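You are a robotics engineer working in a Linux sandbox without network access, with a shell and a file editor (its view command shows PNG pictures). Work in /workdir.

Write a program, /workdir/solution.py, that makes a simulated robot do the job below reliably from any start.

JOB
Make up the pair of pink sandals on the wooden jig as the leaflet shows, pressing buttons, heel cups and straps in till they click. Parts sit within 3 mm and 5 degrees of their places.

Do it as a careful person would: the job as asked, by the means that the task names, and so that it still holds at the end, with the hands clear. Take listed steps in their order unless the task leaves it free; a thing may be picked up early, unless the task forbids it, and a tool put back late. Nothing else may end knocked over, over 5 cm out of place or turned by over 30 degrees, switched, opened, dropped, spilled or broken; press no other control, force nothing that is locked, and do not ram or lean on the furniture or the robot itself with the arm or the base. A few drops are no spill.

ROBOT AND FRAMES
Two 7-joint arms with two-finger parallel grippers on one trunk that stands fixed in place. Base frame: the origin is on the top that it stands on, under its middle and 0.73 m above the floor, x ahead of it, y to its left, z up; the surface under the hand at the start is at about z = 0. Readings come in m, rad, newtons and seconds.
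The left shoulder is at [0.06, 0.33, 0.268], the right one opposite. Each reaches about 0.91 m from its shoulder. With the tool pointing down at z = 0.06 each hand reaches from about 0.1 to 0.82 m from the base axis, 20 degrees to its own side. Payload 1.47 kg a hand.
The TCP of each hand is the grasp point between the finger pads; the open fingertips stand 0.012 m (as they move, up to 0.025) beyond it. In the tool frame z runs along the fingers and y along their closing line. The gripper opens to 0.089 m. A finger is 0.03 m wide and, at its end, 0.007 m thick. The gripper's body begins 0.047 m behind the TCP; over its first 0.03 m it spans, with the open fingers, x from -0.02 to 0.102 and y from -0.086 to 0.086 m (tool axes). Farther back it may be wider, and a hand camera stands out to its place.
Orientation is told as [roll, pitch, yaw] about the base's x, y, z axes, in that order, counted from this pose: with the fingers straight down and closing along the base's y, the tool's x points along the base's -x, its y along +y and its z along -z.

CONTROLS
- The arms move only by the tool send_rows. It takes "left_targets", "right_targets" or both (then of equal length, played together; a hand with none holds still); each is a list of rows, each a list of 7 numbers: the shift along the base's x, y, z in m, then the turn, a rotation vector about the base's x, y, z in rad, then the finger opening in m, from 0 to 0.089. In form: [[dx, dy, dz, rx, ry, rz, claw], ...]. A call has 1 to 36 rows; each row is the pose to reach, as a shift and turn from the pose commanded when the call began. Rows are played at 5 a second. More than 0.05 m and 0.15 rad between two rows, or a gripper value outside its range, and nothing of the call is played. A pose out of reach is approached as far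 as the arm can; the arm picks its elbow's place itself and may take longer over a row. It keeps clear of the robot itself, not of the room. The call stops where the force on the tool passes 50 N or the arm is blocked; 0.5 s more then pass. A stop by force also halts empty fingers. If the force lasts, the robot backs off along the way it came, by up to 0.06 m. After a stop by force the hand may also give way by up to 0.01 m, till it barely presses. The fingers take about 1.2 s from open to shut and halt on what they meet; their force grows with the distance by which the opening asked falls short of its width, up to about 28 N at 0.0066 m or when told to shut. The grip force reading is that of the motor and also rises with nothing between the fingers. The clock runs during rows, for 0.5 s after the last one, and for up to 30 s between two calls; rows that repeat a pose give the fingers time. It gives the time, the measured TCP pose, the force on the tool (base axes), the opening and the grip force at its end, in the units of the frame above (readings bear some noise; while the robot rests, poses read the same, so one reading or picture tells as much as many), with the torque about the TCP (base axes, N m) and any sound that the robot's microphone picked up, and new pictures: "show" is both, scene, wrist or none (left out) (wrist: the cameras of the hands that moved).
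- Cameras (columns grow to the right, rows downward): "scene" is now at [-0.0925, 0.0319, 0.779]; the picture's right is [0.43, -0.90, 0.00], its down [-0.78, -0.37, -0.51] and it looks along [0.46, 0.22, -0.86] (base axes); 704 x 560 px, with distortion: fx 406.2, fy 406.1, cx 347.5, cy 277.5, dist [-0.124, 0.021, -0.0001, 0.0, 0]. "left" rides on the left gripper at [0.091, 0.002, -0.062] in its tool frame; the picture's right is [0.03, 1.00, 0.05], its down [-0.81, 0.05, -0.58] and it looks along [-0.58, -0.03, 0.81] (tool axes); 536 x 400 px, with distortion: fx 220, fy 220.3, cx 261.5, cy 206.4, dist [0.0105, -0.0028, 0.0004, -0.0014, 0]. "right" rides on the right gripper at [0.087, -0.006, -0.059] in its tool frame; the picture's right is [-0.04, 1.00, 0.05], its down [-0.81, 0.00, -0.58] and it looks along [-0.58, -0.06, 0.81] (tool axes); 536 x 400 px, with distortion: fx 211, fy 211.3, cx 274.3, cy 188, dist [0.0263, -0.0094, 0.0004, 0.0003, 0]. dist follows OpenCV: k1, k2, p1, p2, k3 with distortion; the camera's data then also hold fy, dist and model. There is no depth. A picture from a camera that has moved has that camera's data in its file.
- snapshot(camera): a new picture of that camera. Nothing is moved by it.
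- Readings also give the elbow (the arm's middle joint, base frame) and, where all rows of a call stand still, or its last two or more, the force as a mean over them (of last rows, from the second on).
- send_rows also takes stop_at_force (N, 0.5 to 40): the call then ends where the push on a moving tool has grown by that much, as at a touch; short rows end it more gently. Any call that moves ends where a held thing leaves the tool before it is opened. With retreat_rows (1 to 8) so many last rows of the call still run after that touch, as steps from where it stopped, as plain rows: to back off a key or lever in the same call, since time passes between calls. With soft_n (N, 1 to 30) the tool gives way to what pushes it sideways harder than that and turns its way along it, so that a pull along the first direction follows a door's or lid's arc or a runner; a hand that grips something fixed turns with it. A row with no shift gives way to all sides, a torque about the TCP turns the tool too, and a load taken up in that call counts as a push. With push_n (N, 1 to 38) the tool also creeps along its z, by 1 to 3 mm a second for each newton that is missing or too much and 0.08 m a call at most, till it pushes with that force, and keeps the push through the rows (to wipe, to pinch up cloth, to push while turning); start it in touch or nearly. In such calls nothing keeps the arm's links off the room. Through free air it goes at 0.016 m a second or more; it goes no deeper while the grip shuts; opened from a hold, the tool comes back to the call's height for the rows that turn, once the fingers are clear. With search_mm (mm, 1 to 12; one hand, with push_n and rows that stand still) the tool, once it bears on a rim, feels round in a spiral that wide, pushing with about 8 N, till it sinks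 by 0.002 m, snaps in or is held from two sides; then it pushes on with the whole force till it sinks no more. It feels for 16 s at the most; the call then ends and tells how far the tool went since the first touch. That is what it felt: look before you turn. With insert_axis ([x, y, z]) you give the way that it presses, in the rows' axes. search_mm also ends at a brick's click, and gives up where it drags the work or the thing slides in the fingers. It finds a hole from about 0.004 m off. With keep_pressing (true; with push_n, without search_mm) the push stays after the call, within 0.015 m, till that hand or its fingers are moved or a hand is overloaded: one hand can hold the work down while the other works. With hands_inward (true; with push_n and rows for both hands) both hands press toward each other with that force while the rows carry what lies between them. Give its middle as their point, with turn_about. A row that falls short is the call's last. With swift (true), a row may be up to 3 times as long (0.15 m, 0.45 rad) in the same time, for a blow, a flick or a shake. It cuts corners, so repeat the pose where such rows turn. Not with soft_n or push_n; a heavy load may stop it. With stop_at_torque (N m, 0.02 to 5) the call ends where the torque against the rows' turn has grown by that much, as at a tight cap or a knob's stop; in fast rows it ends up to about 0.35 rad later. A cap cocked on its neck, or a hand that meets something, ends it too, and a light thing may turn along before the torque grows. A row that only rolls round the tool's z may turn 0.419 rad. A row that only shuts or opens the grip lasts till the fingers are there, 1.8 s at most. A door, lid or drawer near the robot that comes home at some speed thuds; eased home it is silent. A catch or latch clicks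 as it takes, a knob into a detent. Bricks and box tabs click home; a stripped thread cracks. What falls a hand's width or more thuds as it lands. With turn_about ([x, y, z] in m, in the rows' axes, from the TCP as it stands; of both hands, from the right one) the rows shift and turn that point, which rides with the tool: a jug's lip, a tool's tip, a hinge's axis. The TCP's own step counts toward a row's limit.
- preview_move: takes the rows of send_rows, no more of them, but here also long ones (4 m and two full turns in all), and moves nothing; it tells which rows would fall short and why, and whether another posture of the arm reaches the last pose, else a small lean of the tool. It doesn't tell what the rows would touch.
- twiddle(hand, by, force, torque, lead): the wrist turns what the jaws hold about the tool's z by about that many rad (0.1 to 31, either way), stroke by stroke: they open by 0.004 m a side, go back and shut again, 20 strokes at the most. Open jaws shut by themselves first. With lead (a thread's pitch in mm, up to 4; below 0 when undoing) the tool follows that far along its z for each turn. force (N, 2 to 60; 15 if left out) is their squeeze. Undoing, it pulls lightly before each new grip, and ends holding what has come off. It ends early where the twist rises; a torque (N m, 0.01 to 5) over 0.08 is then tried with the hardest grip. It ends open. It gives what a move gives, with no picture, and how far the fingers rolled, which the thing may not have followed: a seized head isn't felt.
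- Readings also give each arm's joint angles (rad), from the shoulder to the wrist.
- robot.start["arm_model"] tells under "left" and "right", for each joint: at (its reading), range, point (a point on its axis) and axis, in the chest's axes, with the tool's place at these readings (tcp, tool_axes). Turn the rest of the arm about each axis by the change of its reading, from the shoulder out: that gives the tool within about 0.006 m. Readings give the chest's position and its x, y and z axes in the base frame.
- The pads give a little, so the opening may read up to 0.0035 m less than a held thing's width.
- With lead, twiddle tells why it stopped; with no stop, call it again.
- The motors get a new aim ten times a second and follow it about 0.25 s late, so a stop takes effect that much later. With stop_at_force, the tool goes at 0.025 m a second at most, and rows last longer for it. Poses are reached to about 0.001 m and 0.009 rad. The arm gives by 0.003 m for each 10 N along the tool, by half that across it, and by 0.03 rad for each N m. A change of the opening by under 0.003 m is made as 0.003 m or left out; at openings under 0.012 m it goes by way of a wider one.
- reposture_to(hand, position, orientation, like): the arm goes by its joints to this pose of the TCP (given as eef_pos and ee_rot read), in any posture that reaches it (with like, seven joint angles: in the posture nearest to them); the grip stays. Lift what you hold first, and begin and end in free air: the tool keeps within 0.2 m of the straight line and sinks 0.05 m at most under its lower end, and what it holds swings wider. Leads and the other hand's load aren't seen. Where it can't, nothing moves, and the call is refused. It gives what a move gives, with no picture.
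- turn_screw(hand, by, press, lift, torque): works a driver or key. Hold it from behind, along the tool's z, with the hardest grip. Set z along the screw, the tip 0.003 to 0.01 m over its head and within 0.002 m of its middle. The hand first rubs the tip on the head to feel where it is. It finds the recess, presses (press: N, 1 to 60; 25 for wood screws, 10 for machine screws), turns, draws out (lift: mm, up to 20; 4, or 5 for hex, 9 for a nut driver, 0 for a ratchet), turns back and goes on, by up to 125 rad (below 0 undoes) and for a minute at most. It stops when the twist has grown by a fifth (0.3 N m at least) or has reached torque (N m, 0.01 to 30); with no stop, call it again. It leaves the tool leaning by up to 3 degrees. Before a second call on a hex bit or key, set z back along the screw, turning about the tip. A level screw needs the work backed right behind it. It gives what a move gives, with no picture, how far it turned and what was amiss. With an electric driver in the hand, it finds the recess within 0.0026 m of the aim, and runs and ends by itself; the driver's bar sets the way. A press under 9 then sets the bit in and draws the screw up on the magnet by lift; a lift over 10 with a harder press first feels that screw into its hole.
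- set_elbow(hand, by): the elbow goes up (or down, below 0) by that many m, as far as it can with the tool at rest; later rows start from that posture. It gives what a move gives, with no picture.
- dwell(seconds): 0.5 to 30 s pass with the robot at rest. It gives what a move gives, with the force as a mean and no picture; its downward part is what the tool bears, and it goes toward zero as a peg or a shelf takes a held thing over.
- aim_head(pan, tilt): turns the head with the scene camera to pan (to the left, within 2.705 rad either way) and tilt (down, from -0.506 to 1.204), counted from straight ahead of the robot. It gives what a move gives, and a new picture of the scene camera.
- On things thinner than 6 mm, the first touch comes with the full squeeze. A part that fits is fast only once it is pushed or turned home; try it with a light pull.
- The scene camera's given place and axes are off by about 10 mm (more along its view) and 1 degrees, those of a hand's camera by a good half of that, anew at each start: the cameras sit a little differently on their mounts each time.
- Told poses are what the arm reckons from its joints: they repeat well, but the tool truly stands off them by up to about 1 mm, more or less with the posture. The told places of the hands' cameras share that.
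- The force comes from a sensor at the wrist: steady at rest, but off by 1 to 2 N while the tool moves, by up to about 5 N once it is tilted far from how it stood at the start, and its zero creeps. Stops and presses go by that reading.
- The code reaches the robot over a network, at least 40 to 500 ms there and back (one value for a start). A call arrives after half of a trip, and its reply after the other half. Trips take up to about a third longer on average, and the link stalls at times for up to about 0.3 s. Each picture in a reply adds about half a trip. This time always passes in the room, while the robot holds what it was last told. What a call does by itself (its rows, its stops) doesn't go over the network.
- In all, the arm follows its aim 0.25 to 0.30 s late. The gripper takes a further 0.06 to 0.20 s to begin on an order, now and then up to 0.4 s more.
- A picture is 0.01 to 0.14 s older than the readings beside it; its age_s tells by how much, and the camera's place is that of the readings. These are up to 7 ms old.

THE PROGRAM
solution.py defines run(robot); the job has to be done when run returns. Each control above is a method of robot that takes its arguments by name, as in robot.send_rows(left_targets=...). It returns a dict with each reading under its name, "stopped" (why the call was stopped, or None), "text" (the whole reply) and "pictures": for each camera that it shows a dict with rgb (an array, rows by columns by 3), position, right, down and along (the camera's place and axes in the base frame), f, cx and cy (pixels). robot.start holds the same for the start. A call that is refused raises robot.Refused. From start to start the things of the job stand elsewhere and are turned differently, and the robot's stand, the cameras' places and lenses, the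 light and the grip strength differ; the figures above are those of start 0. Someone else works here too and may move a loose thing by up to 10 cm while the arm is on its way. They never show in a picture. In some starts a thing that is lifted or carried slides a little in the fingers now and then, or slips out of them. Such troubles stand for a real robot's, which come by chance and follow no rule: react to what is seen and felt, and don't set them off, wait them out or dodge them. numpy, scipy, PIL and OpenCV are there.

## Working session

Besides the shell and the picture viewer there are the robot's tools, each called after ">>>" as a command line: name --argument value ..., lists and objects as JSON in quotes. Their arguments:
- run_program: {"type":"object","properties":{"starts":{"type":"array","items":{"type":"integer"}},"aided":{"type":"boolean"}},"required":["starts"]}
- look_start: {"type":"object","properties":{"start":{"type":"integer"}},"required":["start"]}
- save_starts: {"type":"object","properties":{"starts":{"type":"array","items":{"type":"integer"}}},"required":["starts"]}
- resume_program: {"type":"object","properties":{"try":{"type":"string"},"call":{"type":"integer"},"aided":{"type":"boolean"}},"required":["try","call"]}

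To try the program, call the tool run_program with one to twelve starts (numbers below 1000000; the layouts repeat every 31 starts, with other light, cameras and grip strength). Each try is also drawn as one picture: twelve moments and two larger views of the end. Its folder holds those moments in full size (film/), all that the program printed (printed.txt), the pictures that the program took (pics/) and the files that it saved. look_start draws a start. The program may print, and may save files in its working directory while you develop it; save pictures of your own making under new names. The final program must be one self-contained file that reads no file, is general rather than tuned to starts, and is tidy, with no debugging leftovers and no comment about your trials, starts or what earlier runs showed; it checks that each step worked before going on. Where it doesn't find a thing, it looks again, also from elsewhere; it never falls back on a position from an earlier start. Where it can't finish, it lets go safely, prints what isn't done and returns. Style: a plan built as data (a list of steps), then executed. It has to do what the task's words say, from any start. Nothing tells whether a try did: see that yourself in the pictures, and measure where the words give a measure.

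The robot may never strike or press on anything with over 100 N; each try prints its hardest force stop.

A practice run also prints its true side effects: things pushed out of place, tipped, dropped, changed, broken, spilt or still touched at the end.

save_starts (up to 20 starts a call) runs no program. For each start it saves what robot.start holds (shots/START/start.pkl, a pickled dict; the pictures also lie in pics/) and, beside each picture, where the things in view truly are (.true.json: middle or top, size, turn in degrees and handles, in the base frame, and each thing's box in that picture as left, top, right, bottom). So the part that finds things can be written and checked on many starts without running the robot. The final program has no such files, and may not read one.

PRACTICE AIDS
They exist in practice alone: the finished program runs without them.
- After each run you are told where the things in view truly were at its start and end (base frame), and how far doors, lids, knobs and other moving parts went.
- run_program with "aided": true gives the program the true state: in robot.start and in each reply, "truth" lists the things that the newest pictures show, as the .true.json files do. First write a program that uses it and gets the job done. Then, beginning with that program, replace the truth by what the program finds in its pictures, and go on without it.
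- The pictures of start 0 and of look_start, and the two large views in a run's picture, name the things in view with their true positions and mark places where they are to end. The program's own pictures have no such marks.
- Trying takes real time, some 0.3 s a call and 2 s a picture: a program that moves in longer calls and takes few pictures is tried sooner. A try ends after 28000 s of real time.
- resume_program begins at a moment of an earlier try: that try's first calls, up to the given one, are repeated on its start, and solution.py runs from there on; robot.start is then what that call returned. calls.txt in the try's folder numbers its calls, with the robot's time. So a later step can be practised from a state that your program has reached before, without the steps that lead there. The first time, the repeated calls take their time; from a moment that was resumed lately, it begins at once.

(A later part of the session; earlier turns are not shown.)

```bash
cd /workdir && cat src/40_find.py src/50_bench.py
```

```text
# ---------------------------------------------------------------- finding the jig and the parts

FAINT, LIKELY, SURE = 0.35, 0.42, 0.55  # scores of a fit
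COLOURED = {"pink": UPPERS, "teal": ("button",)}

# The ways in which each kind of part comes to rest: its own direction that then points up.
RESTS = {"button": [Z, X, -Z], "heel cup": [Z, X, unit((-0.44, 0, -0.9))]}
RESTS.update({kind: [Z] for kind in SOLES}, **{kind: [Z, X, -Z] for kind in STRAPS})
# The heights and leans at which soles are looked for: flat on the bench first, then propped on other things.
LEVELS = [(0.01, [0 * X])] + [(height, [0 * X, .25 * X, -.25 * X, .17 * Y, -.17 * Y]) for height in (.022, .036, .05)]


class Part:
    """The jig or a part of the kit, and where it was last seen. Once fitted, a part has its seat."""

    def __init__(self, kind, side, fit):
        self.kind, self.side, self.shape = kind, side, SHAPES[kind, side]
        self.pose, self.scale = fit.pose, fit.scale
        self.score = fit.score * min(1, fit.count / (2 * self.shape.radius / MM))  # a mere glimpse proves little
        self.evidence = (self.score - FAINT) * fit.count
        self.seat, self.clicked = None, False

    @property
    def middle(self):
        return apply(self.pose, self.shape.middle * self.scale)

    @property
    def skin(self):
        return apply(self.pose, self.shape.skin * self.scale)

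    @property
    def triangles(self):
        return apply(self.pose, self.shape.points * self.scale)[self.shape.faces]


def cover(view, parts):
    """The pixels of a view that these parts take up, with a small margin."""
    mask = sum((view.shadow(part.shape, part.pose, part.scale) for part in parts), np.zeros_like(view.free))
    return cv2.dilate(mask, np.ones((5, 5))) > 0


def best_views(views, place, count):
    """The views that show the place from nearest and steepest."""
    views = [view for view in views if view.shows(view.project(place + 0.03 * np.array([X, -X, Y, -Y]))).sum() > 2]
    return sorted(views, key=lambda view: norm(view.eye - place) ** 2 / (view.eye - place)[2])[:count]


def edge_field(views, grid, height):
    """The direction of the edge that the views show in each cell, as a complex number of twice its angle."""
    total, weights = 0, 1e-4
    for view in views:
        colours, weight = view.flatten(view.rgb, grid, height)
        along_x, along_y = np.gradient(cv2.GaussianBlur(np.log(colours + 10), (0, 0), 0.7), axis=(0, 1))
        field = ((along_x + 1j * along_y) ** 2).sum(2)
        weight = cv2.erode(weight, np.ones((5, 5))) ** 3
        total, weights = total + weight * field / (abs(field) + 0.01), weights + weight
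    return ndimage.gaussian_filter(total / weights, 0.8)


def outline_matches(field, grid, loops, count):
    """The best places for any of the closed loops in a field of edges, as level poses."""
    spectrum, best, yaws = fft.fft2(field), np.zeros(grid.size), np.zeros(grid.size)
    for loop, yaw in itertools.product(loops, np.arange(0, 360, 4) * DEG):
        points = loop @ (1, 1j) * np.exp(1j * yaw) / grid.step
        along = np.roll(points, 1) - np.roll(points, -1)
        stencil = np.zeros(grid.size, np.complex64)
        np.add.at(stencil, (points.real.round().astype(int), points.imag.round().astype(int)), -along / along.conj())
        score = fft.ifft2(spectrum * fft.fft2(stencil).conj()).real / len(points)
        yaws[score > best] = yaw
        best = np.maximum(best, score)
    peaks = np.argwhere((best == ndimage.maximum_filter(best, 15)) & (best > 0.2))
    peaks = sorted(peaks, key=lambda cell: -best[*cell])[:count]
    return [frame(grid.places(cell), rot(Z * yaws[*cell])) for cell in peaks]


def find_jig(views, low, high, spots):
    """The jig, whose size and height are those of the kit and the bench."""
    levels = np.arange(-0.01, 0.035, MM)
    top = levels[np.exp(-((spots[:, 2:] - levels) / 0.002) ** 2).sum(0).argmax()]
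    corners = np.array(oblong(0, 0, 0, *JIG_SIZE))[:, :2] * MM
    rim = np.vstack(np.linspace(corners, np.roll(corners, -1, 0), 30, endpoint=False, axis=1))
    grid, found = Grid(low, high, 0.003), []
    field = edge_field(views, grid, top)
    for size in np.linspace(0.9, 1.1, 9):
        for pose, yaw in itertools.product(outline_matches(field, grid, [rim * size], 2), (0, np.pi)):
            guess = at_height(pose, top - THICKNESS["jig"] * MM) @ frame(axes=rot(Z * yaw))
            fit = Fit(best_views(views, pose[:3, 3], 5), SHAPES["jig", 0], guess, size,
                      (.005, .005, .004, 0, 0, .03, .03), (9, 6, 4, 3, 2, 1.5))
            found.append(Part("jig", 0, fit))
    if not any(jig.score > SURE for jig in found):
        raise Setback("the jig isn't to be seen")
    return max(found, key=lambda jig: jig.score)


def sole_kind(views, pose):
    """Which layer a sole at this pose is, by its colour."""
    samples = [view.flatten(view.rgb, Grid((-0.06, -0.015), (0.06, 0.015), 0.003, pose)) for view in views]
    red, green, blue = np.median(np.vstack([colours[weight > 0] for colours, weight in samples]), 0)
    return "outsole" if red < 90 and red < 1.4 * blue else "midsole" if red > 1.25 * green else "footbed"


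def find_soles(views, low, high, jig, known, height, leans):
    """The soles between two corners that have their top about so high, other than those that are known."""
    grid, top = Grid(low, high, 0.003), jig.pose[2, 3] + height
    loops, found = [outline(side) * MM * jig.scale for side in SIDES], []
    for pose in outline_matches(edge_field(views, grid, top), grid, loops, 12):
        pose = at_height(pose, top)
        if not (near := best_views(views, pose[:3, 3], 4)):
            continue
        kind, tries = sole_kind(near, pose), []
        alike = [part for part in known if part.kind == kind]
        if len(alike) > 1 or any(norm((part.middle - pose[:3, 3])[:2]) < 0.02 for part in alike):
            continue
        for side, yaw, lean in itertools.product([-part.side for part in alike] or SIDES, (0, np.pi), leans):
            guess = pose @ frame(-Z * THICKNESS[kind] * MM, rot(lean) @ rot(Z * yaw))
            fit = Fit(near, SHAPES[kind, side], guess, jig.scale, (.005,) * 3 + (.05,) * 3 + (0,), (9, 6, 4, 2.5, 1.5))
            tries.append(Part(kind, side, fit))
        found.append(max(tries, key=lambda part: part.score))
    return found


def coloured_points(views, material, low, high, table):
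    """The places over the bench where the views agree in showing the material's colour."""
    grid, tints, points = Grid(low, high, 0.003), [view.tint(material) for view in views], []
    for height in table + np.arange(0.002, 0.09, 0.004):
        tint, weight = np.stack([view.flatten(image, grid, height) for view, image in zip(views, tints)], 1)
        agreed = ((tint * weight).sum(0) > 0.6 * weight.sum(0)) & (((tint > 0.4) & (weight > 0)).sum(0) > 1)
        points.append(grid.places(np.argwhere(agreed)) + Z * height)
    return np.vstack(points)


def button_by_hole(views, button, screens):
    """The button, turned over if the views show its hole on the other face."""
    votes = 0
    for view in views:
        toward = unit(view.eye - button.middle) @ button.pose[:3, 2]
        face = button.pose @ frame(Z * 8.5 * MM * (toward > 0))
        green, weight = view.flatten(view.rgb[..., 1].copy(), Grid((-0.007,) * 2, (0.008,) * 2, MM, face))
        if abs(toward) > 0.4 and weight.all():
            rim = np.median([green[0], green[-1], green[:, 0], green[:, -1]])
            hole = cv2.blur(green, (3, 3))[5:-5, 5:-5].min() < 0.6 * rim
            votes += (1 if hole == (toward < 0) else -1) / norm(view.eye - button.middle)
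    if votes >= 0:
        return button
    pose = button.pose @ frame(2 * button.shape.middle * button.scale, rot(Y * np.pi))
    return Part("button", 0, Fit(views, button.shape, pose, button.scale, (.002,) * 3 + (.02, .02, 0, 0), screens=screens))


class Blob:
    """A spot of colour, as the views show it on small screens set square to their lines of sight."""
    STEP, CELLS = 0.003, 48

    def __init__(self, views, material, centre, known):
        self.material, self.centre, self.views, self.screens = material, centre, [], []
        self.neighbours = [part for part in known if norm(part.middle - centre) < 0.07 + part.shape.radius]
        alike = [part for part in self.neighbours if part.kind in COLOURED[material]]
        corner = np.full(2, self.STEP * self.CELLS / 2)
        for view in best_views(views, centre, 6):
            axes = levelling(unit(centre - view.eye)).T
            odds, weight = view.flatten((view.tint(material) - 0.4) * ~cover(view, alike),
                                        Grid(-corner, corner, self.STEP, frame(centre, axes)))
            if (odds[16:-16, 16:-16] > 0).sum() > 12:
                self.views.append(view)
                self.screens.append((axes, fft.rfft2(odds * (weight > 0))))

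    def poses(self, shape, scale, turns, floor, ceiling):
        """The poses, with the foot between two heights, in which the shape's coloured side best covers the spot."""
        coloured = shape.skin_stuff == MATERIALS.index(self.material)
        points, normals = (shape.skin[coloured] - shape.middle) * scale / self.STEP, shape.skin_normals[coloured]
        shifts, scores = np.argwhere(np.ones((17, 17, 19))) - (8, 8, 13), 0
        for axes, spectrum in self.screens:
            turn, point = np.nonzero(axes[:, 2] @ turns @ normals.T < 0)
            rows, columns = ((axes.T @ turns)[:, :2] @ points.T)[turn, :, point].round().astype(int).T
            stencils = np.zeros((len(turns), self.CELLS, self.CELLS), np.float32)
            stencils[turn, rows, columns] = 1
            rows, columns = (shifts @ axes[:, :2] + self.CELLS / 2).round().astype(int).T
            scores += fft.irfft2(spectrum * fft.rfft2(stencils).conj())[:, rows, columns]
        feet = (turns[:, 2] @ (shape.solid - shape.middle).T).min(1, keepdims=True) * scale
        feet = feet + self.centre[2] + shifts[:, 2] * self.STEP
        scores[(feet < floor) | (feet > ceiling)] = -np.inf
        merit, poses = scores.max(1), []
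        for _ in range(4):
            turn, shift = turns[merit.argmax()], shifts[scores[merit.argmax()].argmax()] * self.STEP
            poses.append(frame(self.centre + shift - turn @ shape.middle * scale, turn))
            merit[(turns * turn).sum((1, 2)) > 2.5] = -np.inf
        return poses

    def identify(self, scale, table):
        """The part that best explains the spot: one at rest, or else one that leans any way."""
        tries, screens = [], [part.triangles for part in self.neighbours]
        for leaning in (False, True):
            for kind in COLOURED[self.material]:
                turns = [rot(Z * yaw) @ levelling(up) for up in RESTS[kind] for yaw in np.arange(0, 360, 10) * DEG]
                turns = np.array(turns + list(Rotation.random(1500, 0).as_matrix()) * leaning)
                slack = (.004, .004, .004) + (.2 if leaning else .04,) * 2 + (.2, 0)
                for pose in self.poses(SHAPES[kind, 0], scale, turns, table - 0.003, table + (.06 if leaning else .016)):
                    fit = Fit(self.views, SHAPES[kind, 0], pose, scale, slack, (5, 4, 3, 2, 1.5), screens)
                    tries.append(Part(kind, 0, fit))
            best = max(tries, key=lambda part: part.evidence)
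            if best.kind == "button":
                best = button_by_hole(self.views, best, screens)
                if (lift := best.skin[:, 2].min() - table) < 0.007:  # lower than anything that it could lie on
                    best = Part("button", 0, Fit(self.views, best.shape, raised(best.pose, -lift), scale,
                                                 (.004, .004, 0, .02, .02, 0, 0), screens=screens))
            if best.score > SURE:
                break
        return best


def unexplained(points, views, part):
    """Those of the points that most views don't show within the part's outline."""
    votes = np.zeros(len(points))
    for view in best_views(views, part.middle, 8):
        pixels = view.project(points)
        shown = view.shows(pixels)
        columns, rows = pixels[shown].round().astype(int).T
        votes[shown] += cover(view, [part])[rows, columns] - 0.55
    return points[votes <= 0]


def find_small_parts(views, material, low, high, jig, known):
    """The parts of one colour between two corners, other than those that are known."""
    points, found = coloured_points(views, material, low, high, jig.pose[2, 3]), []
    for part in known:
        if part.kind in COLOURED[material]:
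            points = unexplained(points, views, part)
    for _ in range(14):
        crowd = max(KDTree(points).query_ball_point(points[::5], 0.035), key=len, default=[])
        if len(crowd) < 25:
            break
        blob = Blob(views, material, points[crowd].mean(0), known + found)
        points = np.delete(points, crowd, 0)
        if blob.views and (part := blob.identify(jig.scale, jig.pose[2, 3])).score > LIKELY:
            points = unexplained(points, views, part)
            found.append(part)
    return found


# ---------------------------------------------------------------- the bench

KIT = Counter({("button", 0): 4, **{(kind, 0): 2 for kind in UPPERS},
               **{key: 1 for key in itertools.product(SOLES, SIDES)}})
WORK_AREA = (-0.1, -0.65), (0.98, 1.078)
LEAFLET_LEAN, LEAFLET_SIZE = np.tan(30 * DEG), (0.19, 0.42, 0.265)
RACK_HEIGHT, CLUTTER_HEIGHT = 0.0125, 0.06
MARGINS = SNUG, NEAR, WIDE = 0, 0.0075, 0.02


class Bench:
    """The jig, the parts that have been found, and a chart of everything else.

    For each cell, the chart has the height of what stands there (heights) or may stand there (doubts),
    whether a part can be put down there (usable), and how likely a dropped one would be lost (hazards).
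    """

    def __init__(self, jig, parts):
        self.jig, self.parts = jig, parts
        self.scale, self.table = jig.scale, jig.pose[2, 3]
        self.grid = Grid((-0.7, -1.1), (0.5, 1.1), 0.0025, self.jig.pose)
        self.places = self.grid.places(np.stack(np.indices(self.grid.size), -1))
        self.heights = np.zeros(self.grid.size, np.float32)
        self.doubts = self.usable = self.hazards = self.heights

    @property
    def missing(self):
        return KIT - Counter((part.kind, part.side) for part in self.parts)

    def lacks(self, kinds):
        return any(kind in kinds for kind, _ in self.missing)

    def admit(self, found, least):
        """Adds those of the found parts that are missing, the surest first."""
        for part in sorted(found, key=lambda part: -part.score):
            twice = any(other.kind == part.kind and norm(other.middle - part.middle) < 0.012 for other in self.parts)
            if part.score > least and (part.kind, part.side) in self.missing and not twice:
                self.parts.append(part)

    def take_stock(self, views, low, high):
        """Adds those missing parts that the views show between two corners."""
        found = []
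        for level in LEVELS:
            if self.lacks(SOLES):
                found += find_soles(views, low, high, self.jig, self.parts, *level)
                self.admit(found, SURE)
        for material in COLOURED:
            if self.lacks(COLOURED[material]):
                found += find_small_parts(views, material, low, high, self.jig, self.parts)
        self.admit(found, LIKELY)

    def surfaces(self, views):
        """The cells that look like wood, and those that look neither like it nor like the bare top."""
        votes, weights = 0, 1e-6
        for view in views:
            colours, weight = view.flatten(np.dstack([view.rgb, cover(view, self.parts)]), self.grid, 0.006)
            red, green, blue = np.log(colours[..., :3] + 10).transpose(2, 0, 1)
            red, blue, weight = red - green, blue - green, cv2.erode(weight ** 3 * (colours[..., 3] == 0), None)
            smooth = cv2.morphologyEx(green, cv2.MORPH_GRADIENT, np.ones((3, 3))) < 0.15
            looks = smooth & (np.hypot(red, blue) < 0.22), (red > 0.05) & (red - blue > 0.3) & (red + blue < 0.25)
            votes, weights = votes + weight * np.array(looks), weights + weight
        bare, wood = votes / weights
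        other = ndimage.binary_closing((bare + wood < 0.3) & (weights > 0.01), iterations=2)
        nearest = ndimage.distance_transform_edt(weights < 0.01, return_distances=False, return_indices=True)
        return ndimage.binary_opening(wood[*nearest] > 0.5, iterations=4), ndimage.binary_opening(other, iterations=4)

    def chart(self, views, spots, arms):
        """Charts the racks, other loose things, and the leaflets that lean in a row against the wall."""
        wood, other = self.surfaces(views)
        x, y, _ = apply(inv(self.jig.pose), self.places).transpose(2, 0, 1)
        for part in self.parts:
            if part.kind in SOLES or part.skin[:, 2].min() < self.table + 0.002:
                taken = self.grid.hull(part.skin)
                wood, other = wood & ~taken, other & ~taken
        spots = apply(inv(self.jig.pose), spots)
        edge, (depth, width, top) = JIG_SIZE[0] * MM * self.scale / 2, LEAFLET_SIZE
        printed = spots[(spots[:, 0] > edge) & (abs(spots[:, 1]) < width / 2) & (spots[:, 2] > 0.025)]
        foot = np.median(printed @ (1, 0, -LEAFLET_LEAN)) if len(printed) > 8 else edge + 0.02
        middles = np.array([part.middle for part in self.parts + [self.jig]])
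        spread = abs(apply(inv(self.jig.pose), middles)[:, 1]).max() + 0.1
        leaflets = ((x - foot) / LEAFLET_LEAN).clip(0, top) * ((abs(y) < width / 2) | (abs(y) > spread))
        walls = (x > foot + depth) | (abs(y) > abs(y).max() - 0.01)
        self.heights = np.maximum.reduce([leaflets, walls, RACK_HEIGHT * ndimage.binary_erosion(wood)])
        self.doubts = CLUTTER_HEIGHT * other
        self.hazards = ndimage.gaussian_filter(1.0 * ((x > foot) | other | (abs(y) > spread)), 0.075 / self.grid.step)
        self.usable = self.grid.hull(np.vstack([middles] + [arm.shoulder for arm in arms])) & (abs(y) < spread - 0.1)

    def on(self, seat):
        return next((part for part in self.parts if part.seat == seat), None)

    def on_jig(self, part):
        return (abs(apply(inv(self.jig.pose), part.middle)[:2]) < np.multiply(JIG_SIZE, MM * self.scale / 2)).all()

    def confirm(self, views, part, least, slack=1):
        """Whether the views show the part about where it is thought to be; if so, its pose is put right."""
        screens = [other.triangles for other in self.parts if other is not part
                   and norm(other.middle - part.middle) < other.shape.radius + part.shape.radius + 0.05]
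        lean = 0.001 if part.kind in (*SOLES, "jig") else 0.01
        slack = (.003, .003, .0004 * slack, lean * slack, lean * slack, .04 * (part.kind != "button"), 0)
        fit = Fit(views, part.shape, part.pose, part.scale, slack, screens=screens)
        note("confirm", part.kind, fit.score, fit.count, gap(fit.pose, part.pose) * 1000, part=part, pose=fit.pose)
        if fit.score < least or fit.count < 20:
            return False
        if part.kind == "button":
            seen = Part(part.kind, 0, fit)
            if button_by_hole(views, seen, screens) is not seen:
                return False
        part.pose = fit.pose
        return True


class Relief:
    """How high the bench is everywhere, with all parts on it but one, and that grown by some margins."""

    def __init__(self, bench, without=None):
        self.bench, heights = bench, np.zeros(bench.grid.size, np.float32)
        triangles = np.vstack([part.triangles for part in bench.parts + [bench.jig] if part is not without])
        triangles = triangles[np.argsort(triangles[..., 2].max(1))]
        for corners, top in zip(bench.grid.cells(triangles)[..., ::-1].copy(), triangles[..., 2].max(1)):
            cv2.fillConvexPoly(heights, corners, top - bench.table)
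        heights = np.maximum(heights, bench.heights).astype(np.float32)
        self.levels = {}
        for margin, doubt in zip(MARGINS, (0, 0.4, 1)):
            disc = cv2.getStructuringElement(cv2.MORPH_ELLIPSE, (2 * round(margin / bench.grid.step) + 1,) * 2)
            self.levels[margin] = cv2.dilate(np.maximum(heights, doubt * bench.doubts, dtype=np.float32), disc)

    def sunk(self, points, margin):
        """For each set of points, how deep the deepest lies in the relief."""
        cells = self.bench.grid.cells(points)
        return (self.levels[margin][cells[..., 0], cells[..., 1]] - points[..., 2]).max(-1) + self.bench.table

    def free_spots(self, radius, arms, count):
        """Places spread over the bare top, each with at least this much room around it."""
        taken = (self.levels[NEAR] > MM) | (arms[0].intrusion(self.bench.places[:, :, None]) > -0.04)
        room = ndimage.distance_transform_edt(~taken) * self.bench.grid.step * self.bench.usable
        merit = np.where(room > radius, room.clip(0, radius + 0.04), -np.inf)
        merit -= 0.1 * norm(self.bench.places - self.bench.jig.middle, axis=2)
        spots = []
        while len(spots) < count and np.isfinite(merit.max()):
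            spots.append(self.bench.places.reshape(-1, 3)[merit.argmax()])
            merit[norm(self.bench.places - spots[-1], axis=2) < 0.08] = -np.inf
        return spots
```

```bash
cd /workdir && cat src/60_plan.py src/90_run.py dev/rec.py dev/full.py lg.py
```

```text
# ---------------------------------------------------------------- choosing grips

# Where a part can be pinched, in mm: the middle between the fingers, their closing line, the width between
# them, the half length and height of the patch that they bear on, and how far aside of it they may be set.
# Only the first pinch of a kind holds it well enough to fit it; the others serve to move or turn it.
Pinch = namedtuple("Pinch", "middle closing width patch asides", defaults=[(0,)])
PINCHES = {(kind, side): [Pinch((x, y * side, THICKNESS[kind] / 2), rot(Z * side * yaw * DEG) @ Y, width,
                                (14, THICKNESS[kind] / 2))
                          for x, y, yaw, width in ((-23, 2.6, 2.7, 54.8), (36, 0, 0, 70.4), (-45, 1.5, 3, 54.3))]
           for kind in SOLES for side in SIDES}
PINCHES.update({("outsole", side): PINCHES["outsole", side] + [
    Pinch((DOWELS[1][0], DOWELS[1][1] * side, 23), closing, 6.1, (4, 11)) for closing in (X, Y)] for side in SIDES})
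ASIDES = 0, -6, 6, -12, 12
PINCHES["button", 0] = [Pinch((0, 0, 4), Y, 23, (4, 4), ASIDES)]
PINCHES["heel cup", 0] = [
    Pinch((10, 0, 11), Y, 45.2, (12, 10), ASIDES),
    *(Pinch((13, CUP_RADIUS * side, 12), Y, 4, (11, 10)) for side in SIDES),
    *(Pinch((3.7, 3.5 * side, 10), rot(Z * side * 43.6 * DEG) @ X, 56, (5, 9)) for side in SIDES)]
PINCHES["buckle strap", 0] = [
    Pinch((0, 0, 6), Y, 45.5, (9.5, 5.5), ASIDES),
    *(Pinch((0, 17 * side, 20), X, 19, (4, 12)) for side in SIDES),
    *(Pinch((0, 20.7 * side, 3), Y, 4.4, (9.5, 7), (-6, 6)) for side in SIDES),
    *(Pinch((0, -6 * side, 18.5), rot(X * side * -31 * DEG) @ Z, 60.7, (5, 6)) for side in SIDES)]
PINCHES["flower strap", 0] = [
    Pinch((0, 0, 5), Y, 61.2, (9.5, 4.5), ASIDES),
    *(Pinch((0, 26 * side, 12), X, 19, (4, 8)) for side in SIDES),
    *(Pinch((0, 28.5 * side, 1), Y, 4.4, (9.5, 5), (-9, 9)) for side in SIDES),
    Pinch((0, 0, 26.4), Z, 14.3, (15, 9.5))]
CLEARANCE, HOVER = 1.4 * MM, 0.06

Transfer = namedtuple("Transfer", "arm pose grip width target final cost")


def twins(part, pose, fineness=1):
    """The poses in which a part looks as it does in this one."""
    count = {"button": 24 * fineness, **dict.fromkeys(STRAPS, 2)}.get(part.kind, 1)
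    first = bearing(pose[2]) if part.kind == "button" else 0
    return [pose @ frame(axes=rot(Z * (first + k * 2 * np.pi / count))) for k in range(count)]


@functools.cache
class Grips:
    """Every way to hold a kind of part: the tool's pose in the part's frame, and what speaks against it."""

    def __init__(self, kind, side, scale):
        rows = [(*row, number == 0) for number, pinch in enumerate(PINCHES[kind, side])
                for row in self.variants(SHAPES[kind, side], scale, pinch, 3.5 if number == 0 else 2)]
        self.poses, self.widths, self.costs, self.firm = map(np.array, zip(*rows))
        self.costs += (0.5 + 0.7 * (kind not in SOLES)) * ~self.firm + 0.4 * (self.widths < 0.01) * (kind in SOLES)
        hands = {width: hand_points(width) for width in set(self.widths)}
        self.fingers, self.bodies = (np.array([apply(pose, hands[width][k]) for pose, width, *_ in rows])
                                     for k in (0, 1))

    @staticmethod
    def variants(shape, scale, pinch, fineness):
        """The pose, width and cost of the pinch at each angle and depth at which the fingers miss the rest."""
        width, middle = pinch.width * scale, np.array(pinch.middle) * scale
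        patch = np.array([(x * pinch.patch[0], 0, z * pinch.patch[1])
                          for x in np.linspace(-1, 1, 9) for z in np.linspace(-1, 1, 9)]) * scale
        coming = X if pinch.closing[2] > 0.5 else Z
        for angle, flip in itertools.product(np.arange(-180, 180, 15) * DEG, (0, np.pi)):
            turn = rot(Y * angle) @ rot(Z * flip)
            axes = np.c_[np.cross(coming, pinch.closing), pinch.closing, -coming] @ turn
            x, _, z = (patch @ turn).T
            rest = (shape.skin / MM * scale - middle) @ axes
            across, out, along = rest[abs(rest[:, 1]) > width / 2 + 1.2].T
            depths = np.arange(z.max() - 2, z.min() + 2, -max(1.2, z.max() / fineness))
            for depth, aside in itertools.product(depths, pinch.asides):
                share = np.mean(((15.5 - abs(x - aside)).clip(0, 1)) * (depth + 0.5 - z).clip(0, 1))
                sweep = width / 2 + PLAY / MM + np.interp(depth - along, (0, 18, 30, 41), (9, 11, 18, 29))
                if share > 0.2 and not ((abs(across - aside) < 16.5) & (along < depth + 1) & (abs(out) < sweep)).any():
                    pose = frame((middle + axes @ (aside, 0, depth)) * MM, axes) @ frame(-Z * fingertip(width * MM))
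                    yield pose, width * MM, 1 + 1.5 * (1 - share) ** 2 + 0.01 * abs(aside)


class Planner:
    """Finds the safest chain of transfers that brings a part from where it lies to its seat."""

    def __init__(self, bench, arms, part, mishaps):
        self.bench, self.arms, self.part, self.mishaps = bench, arms, part, mishaps
        self.relief, self.grips = Relief(bench, part), Grips(part.kind, part.side, part.scale)

    def costs(self, pose, bare=False):
        """The cost of each arm and grip with the part at this pose, and how much too low the fingers would be."""
        tools = pose @ self.grips.poses
        lean = np.arccos(-tools[:, 2, 2].clip(-1, 1))
        costs, low = np.full((len(self.arms), len(tools)), np.inf, np.float32), np.zeros(len(tools), np.float32)
        chosen = np.flatnonzero(lean < 68 * DEG)
        if bare:
            deep = self.bench.table - pose[2, 3] - (self.grips.fingers[chosen] @ pose[2, :3]).min(1)
            close = deep
        else:
            fingers = apply(pose, self.grips.fingers[chosen])
            deep, close = self.relief.sunk(fingers, SNUG), self.relief.sunk(fingers, NEAR)
        low[chosen] = (deep + CLEARANCE).clip(0)
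        bodies = apply(pose, self.grips.bodies[chosen]) + Z * low[chosen, None, None]
        cost = 0.4 * lean[chosen] ** 2 + np.interp(close - low[chosen], (-CLEARANCE, 0.005), (0, 0.4))
        cost += np.interp(self.relief.sunk(bodies, NEAR), (-0.02, -0.006), (0, 0.3), right=np.inf)
        cost += np.interp(self.relief.sunk(bodies, WIDE), (-0.01, 0.02), (0, 0.5))
        for number, arm in enumerate(self.arms):
            cramp = np.interp(arm.intrusion(bodies), (-0.07, -0.008), (0, 0.8), right=np.inf)
            costs[number, chosen] = cost + cramp + arm.strain(tools[chosen])
        for arm, tool in self.mishaps:
            near, alike = norm((tools - tool)[:, :3, 3], axis=1) < 0.04, (tools * tool)[:, :3, :3].sum((1, 2)) > 2.85
            costs[self.arms.index(arm)] += near * (0.25 + 0.6 * alike)
        return costs, low

    def taking(self, pose):
        costs, low = self.costs(pose)
        return costs + np.interp(low, (0, 0.1 * MM, 2 * MM), (0, 0.5, 3), right=np.inf)

    def fitting(self, pose):
        lean = np.arccos(-self.grips.poses[:, 2, 2].clip(-1, 1))
        return self.taking(pose) + np.where(self.grips.firm & (lean < 20 * DEG), 5 * lean, np.inf)

    def stages(self):
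        """Poses in which the part could rest on the bare top."""
        poses, shape = [], self.part.shape
        spots = self.relief.free_spots(shape.radius * (0.85 if self.part.kind in SOLES else 1) + 0.005, self.arms, 9)
        for spot, up, yaw in itertools.product(spots, RESTS[self.part.kind], np.arange(0, 360, 30) * DEG):
            turn = rot(Z * yaw) @ levelling(up)
            foot = np.r_[turn[:2] @ shape.middle, (shape.solid @ turn[2]).min()] * self.part.scale
            poses.append(frame(spot - foot, turn))
        return poses

    def awkwardness(self, arm, tool):
        """What the arm's real posture adds to the cost of a tool pose."""
        joints = arm.posture(tool)
        if joints is None or arm.posture(raised(tool, HOVER)) is None:
            return np.inf
        pivots = arm.chain(joints)[1]
        forearm = np.vstack(np.linspace(pivots[5], pivots[3], 7)[:, None] + 0.05 * np.array([X, Y, Z, -X, -Y, -Z]))
        return (np.interp(self.relief.sunk(forearm, WIDE), (-0.06, -0.015), (0, 0.6), right=np.inf)
                + np.interp(norm(forearm[:, :2], axis=1).min(), (0.04, 0.08), (0.6, 0), np.inf)
                + abs(joints[2]) + 0.1 * abs(joints[4]))

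    def cheapest(self, poses, taking, putting, starts, seats):
        """The first transfer of the cheapest chain from one of the first poses to one of the last; or None."""
        weighed = np.zeros(taking.shape, bool)
        for _ in range(150):
            values = np.r_[np.full(len(poses) - seats, np.inf), np.zeros(seats)].astype(np.float32)
            for _ in range(4):
                onward = putting + values[:, None, None]
                totals = taking + (onward.min(0) + self.grips.costs).astype(np.float32)
                values[starts:-seats] = totals[starts:-seats].min((1, 2), initial=np.inf)
            state = totals[:starts].min((1, 2)).argmin()
            cost, ends = totals[state].min(), []
            if np.isinf(cost):
                break
            while state < len(poses) - seats and len(ends) < 8:
                arm, grip = np.unravel_index(totals[state].argmin(), totals.shape[1:])
                ends += [(state, arm, grip), (onward[:, arm, grip].argmin(), arm, grip)]
                state = ends[-1][0]
            added = 0
            for state, arm, grip in [end for end in ends if not weighed[end]]:
                extra = self.awkwardness(self.arms[arm], poses[state] @ self.grips.poses[grip])
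                alike = state, arm, (self.grips.poses * self.grips.poses[grip])[:, :3, :3].sum((1, 2)) > 2.99
                taking[alike], putting[alike], weighed[alike] = taking[alike] + extra, putting[alike] + extra, True
                added += extra
            if added < 0.25:
                (state, arm, grip), (target, *_) = ends[:2]
                return Transfer(self.arms[arm], poses[state], self.grips.poses[grip], self.grips.widths[grip],
                                poses[target], len(ends) == 2, cost + added)
        return None

    def transfer(self, seat):
        """The next transfer on the way to the seat's pose; or None."""
        starts, seats = twins(self.part, self.part.pose), twins(self.part, seat)
        first, last = [self.taking(pose) for pose in starts], [self.fitting(pose) for pose in seats]
        costs = np.array(first + last, np.float32)
        direct = self.cheapest(starts + seats, costs, costs.copy(), len(starts), len(seats))
        if direct and direct.cost < 2.6:
            return direct
        stages = self.stages()
        staged = [self.costs(pose, bare=True) for pose in stages]
        first, last = list(costs[:len(starts)]), list(costs[len(starts):])
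        taking = first + [cost + np.where(low > 0, np.inf, 0) for cost, low in staged] + last
        putting = first + [cost + np.interp(low, (0, 0.014), (0, 3), right=np.inf) for cost, low in staged] + last
        return self.cheapest(starts + stages + seats, np.array(taking, np.float32), np.array(putting, np.float32),
                             len(starts), len(seats)) or direct


# ---------------------------------------------------------------- the plan

Step = namedtuple("Step", "action seat")

# The leaflet, picture by picture: the part, the layers that it goes on, and its places on the left sandal.
LEAFLET = [("outsole", ["jig"], [(0, SANDAL_OFFSET)]),
           ("midsole", ["outsole"], [(0, 0)]),
           ("footbed", ["outsole", "midsole"], [(0, 0)]),
           ("button", ["footbed"], DOWELS),
           ("heel cup", ["footbed"], DOWELS[:1]),
           ("buckle strap", ["footbed"], [STRAPS["buckle strap"]["at"]]),
           ("flower strap", ["footbed"], [STRAPS["flower strap"]["at"]])]
PLAN = [Step(action, Seat(kind, sandal, layers[0], (*place, sum(THICKNESS[layer] for layer in layers))))
        for kind, layers, places in LEAFLET for sandal in SIDES for place in places
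        for action in (["place"] if kind in SOLES else ["place", "press"])]
ATTEMPTS = 10


def describe(step):
    return f"{step.action} the {step.seat.kind} of the {'left' if step.seat.sandal == LEFT else 'right'} sandal"


def open_steps(bench):
    """The steps of the plan that are still to do."""
    parts = {part.seat: part for part in bench.parts} if bench else {}
    return [step for step in PLAN if step.seat not in parts or (step.action == "press" and not parts[step.seat].clicked)]


def run(robot):
    maker, attempts = Maker(robot), Counter()

    def attempt(action, *arguments):
        try:
            action(*arguments)
        except (Setback, robot.Refused, ValueError, IndexError, cv2.error) as setback:
            print(f"Setback: {setback}")
            return False
        return True

    while (steps := open_steps(maker.bench)) and attempts[steps[0]] < ATTEMPTS:
        attempts[steps[0]] += 1
        note("=====", describe(steps[0]))
        if maker.bench is None:
            attempt(maker.survey)
        elif not attempt(getattr(maker, steps[0].action), steps[0].seat):
            for remedy in (maker.put_back, maker.let_go, maker.seek_strays):
                attempt(remedy)
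    for arm in maker.arms:
        attempt(maker.park, arm)
    print("Not done: " + "; ".join(map(describe, steps)) if steps else "Both sandals are made up.")
import pickle, time, traceback
np.set_printoptions(suppress=True, precision=2, linewidth=200)
LOG = open('log.txt', 'w')
def log(*a):
    print(f'[{Rec.n} t{Rec.t:.0f}]', *a, file=LOG, flush=True)
class Rec:
    n = 0; t = 0
    def __init__(s, r):
        s.r = r; s.start = r.start; s.Refused = r.Refused; s.f = open('rec.pkl', 'wb'); pickle.dump(('start', {}, dict(r.start)), s.f); Rec.truth = r.start.get('truth'); Rec.last = r.start
    def __getattr__(s, name):
        def call(**kw):
            try: r = getattr(s.r, name)(**kw)
            except s.r.Refused as e:
                pickle.dump((name, kw, str(e)), s.f); log('REFUSED', name, str(e)); raise
            Rec.n += 1; Rec.t = r.get('t', Rec.t); pickle.dump((name, kw, dict(r)), s.f); s.f.flush()
            if r.get('pictures'): Rec.truth = r.get('truth')
            if 't' in r:
                Rec.last = r
                extra = [l for l in r['text'].split('\n') if not l.startswith(('t:', 'left_', 'right_', 'chest', 'head', 'stops so', 'left joints', 'right joints'))]
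                if extra: log('  >', ' | '.join(extra)[:260])
            elif name == 'preview_move' and 'short' in r['text']: log('  >', r['text'][:200])
            return r
        return call
import sys
def note(*a, part=None, pose=None):
    a = [round(float(x), 3) if isinstance(x, (float, np.floating)) else x for x in a]
    if part is not None and Rec.truth:
        m = apply(pose, part.shape.middle * part.scale); K = [k for k in Rec.truth if part.kind in k['name']]
        if K: k = min(K, key=lambda k: norm(k['centre'] - m)); a += ['vs truth', (m - k['centre']) * 1000, k['tilt']]
    log(*a)
_print, _run = print, run
def print(*a, **k):
    if k: return _print(*a, **k)
    log('PRINT', *a)
    if sys.exc_info()[0] not in (None, Setback): log(traceback.format_exc()[-700:])
    if not str(a[0]).startswith(('Setback', '  ')): _print(str(a[0])[:100])
def run(robot):
    t = time.time()
    try: _run(Rec(robot))
    except Exception: log(traceback.format_exc()); raise
    finally: log('real', time.time() - t, 'cpu', time.process_time())
import sys,re
# lg.py run [from to] [-a]: compact log; default only problems
a=[x for x in sys.argv[1:] if x!='-a'];full='-a' in sys.argv or len(a)>1;lo,hi=(int(a[1]),int(a[2])) if len(a)>2 else (0,1e9)
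seen={};step='';n=0
for l in open(f'runs/{a[0]}/log.txt'):
    m=re.match(r'\[(\d+) t\d+\] (.*)',l)
    if not m: print(l.rstrip()[:160]);continue
    k,s=int(m[1]),re.sub(' +',' ',m[2]).replace('[ ','[').replace(' ]',']').replace('np.float64','')
    s=re.sub(r'stopped in row \d+ \(\w+ hand\): ','',s);s=re.sub(r'; the commanded pose.*','',s);s=re.sub(r'row (\d+)(, \d+)*, (\d+) \(row \d+:',r'\1-\3 (',s)
    if not lo<=k<=hi or 'as much as was asked' in s: continue
    if not full:
        if s.startswith('====='): step=s[6:].replace('the ','').replace(' sandal','');continue
        if not s.startswith(('PRINT','real','stock','!','REF')): continue
        s=s.replace('PRINT ','').replace('Setback: ','')+(' <'+step+'>' if step else '');step=''
    key=re.sub(r'[-\d. ]+','',s)
    if s.startswith('>') or not full:
        seen[key]=seen.get(key,0)+1
        if seen[key]>3: continue
    print(k,s[:170]);n+=1
    if n>70: print('...');break
```

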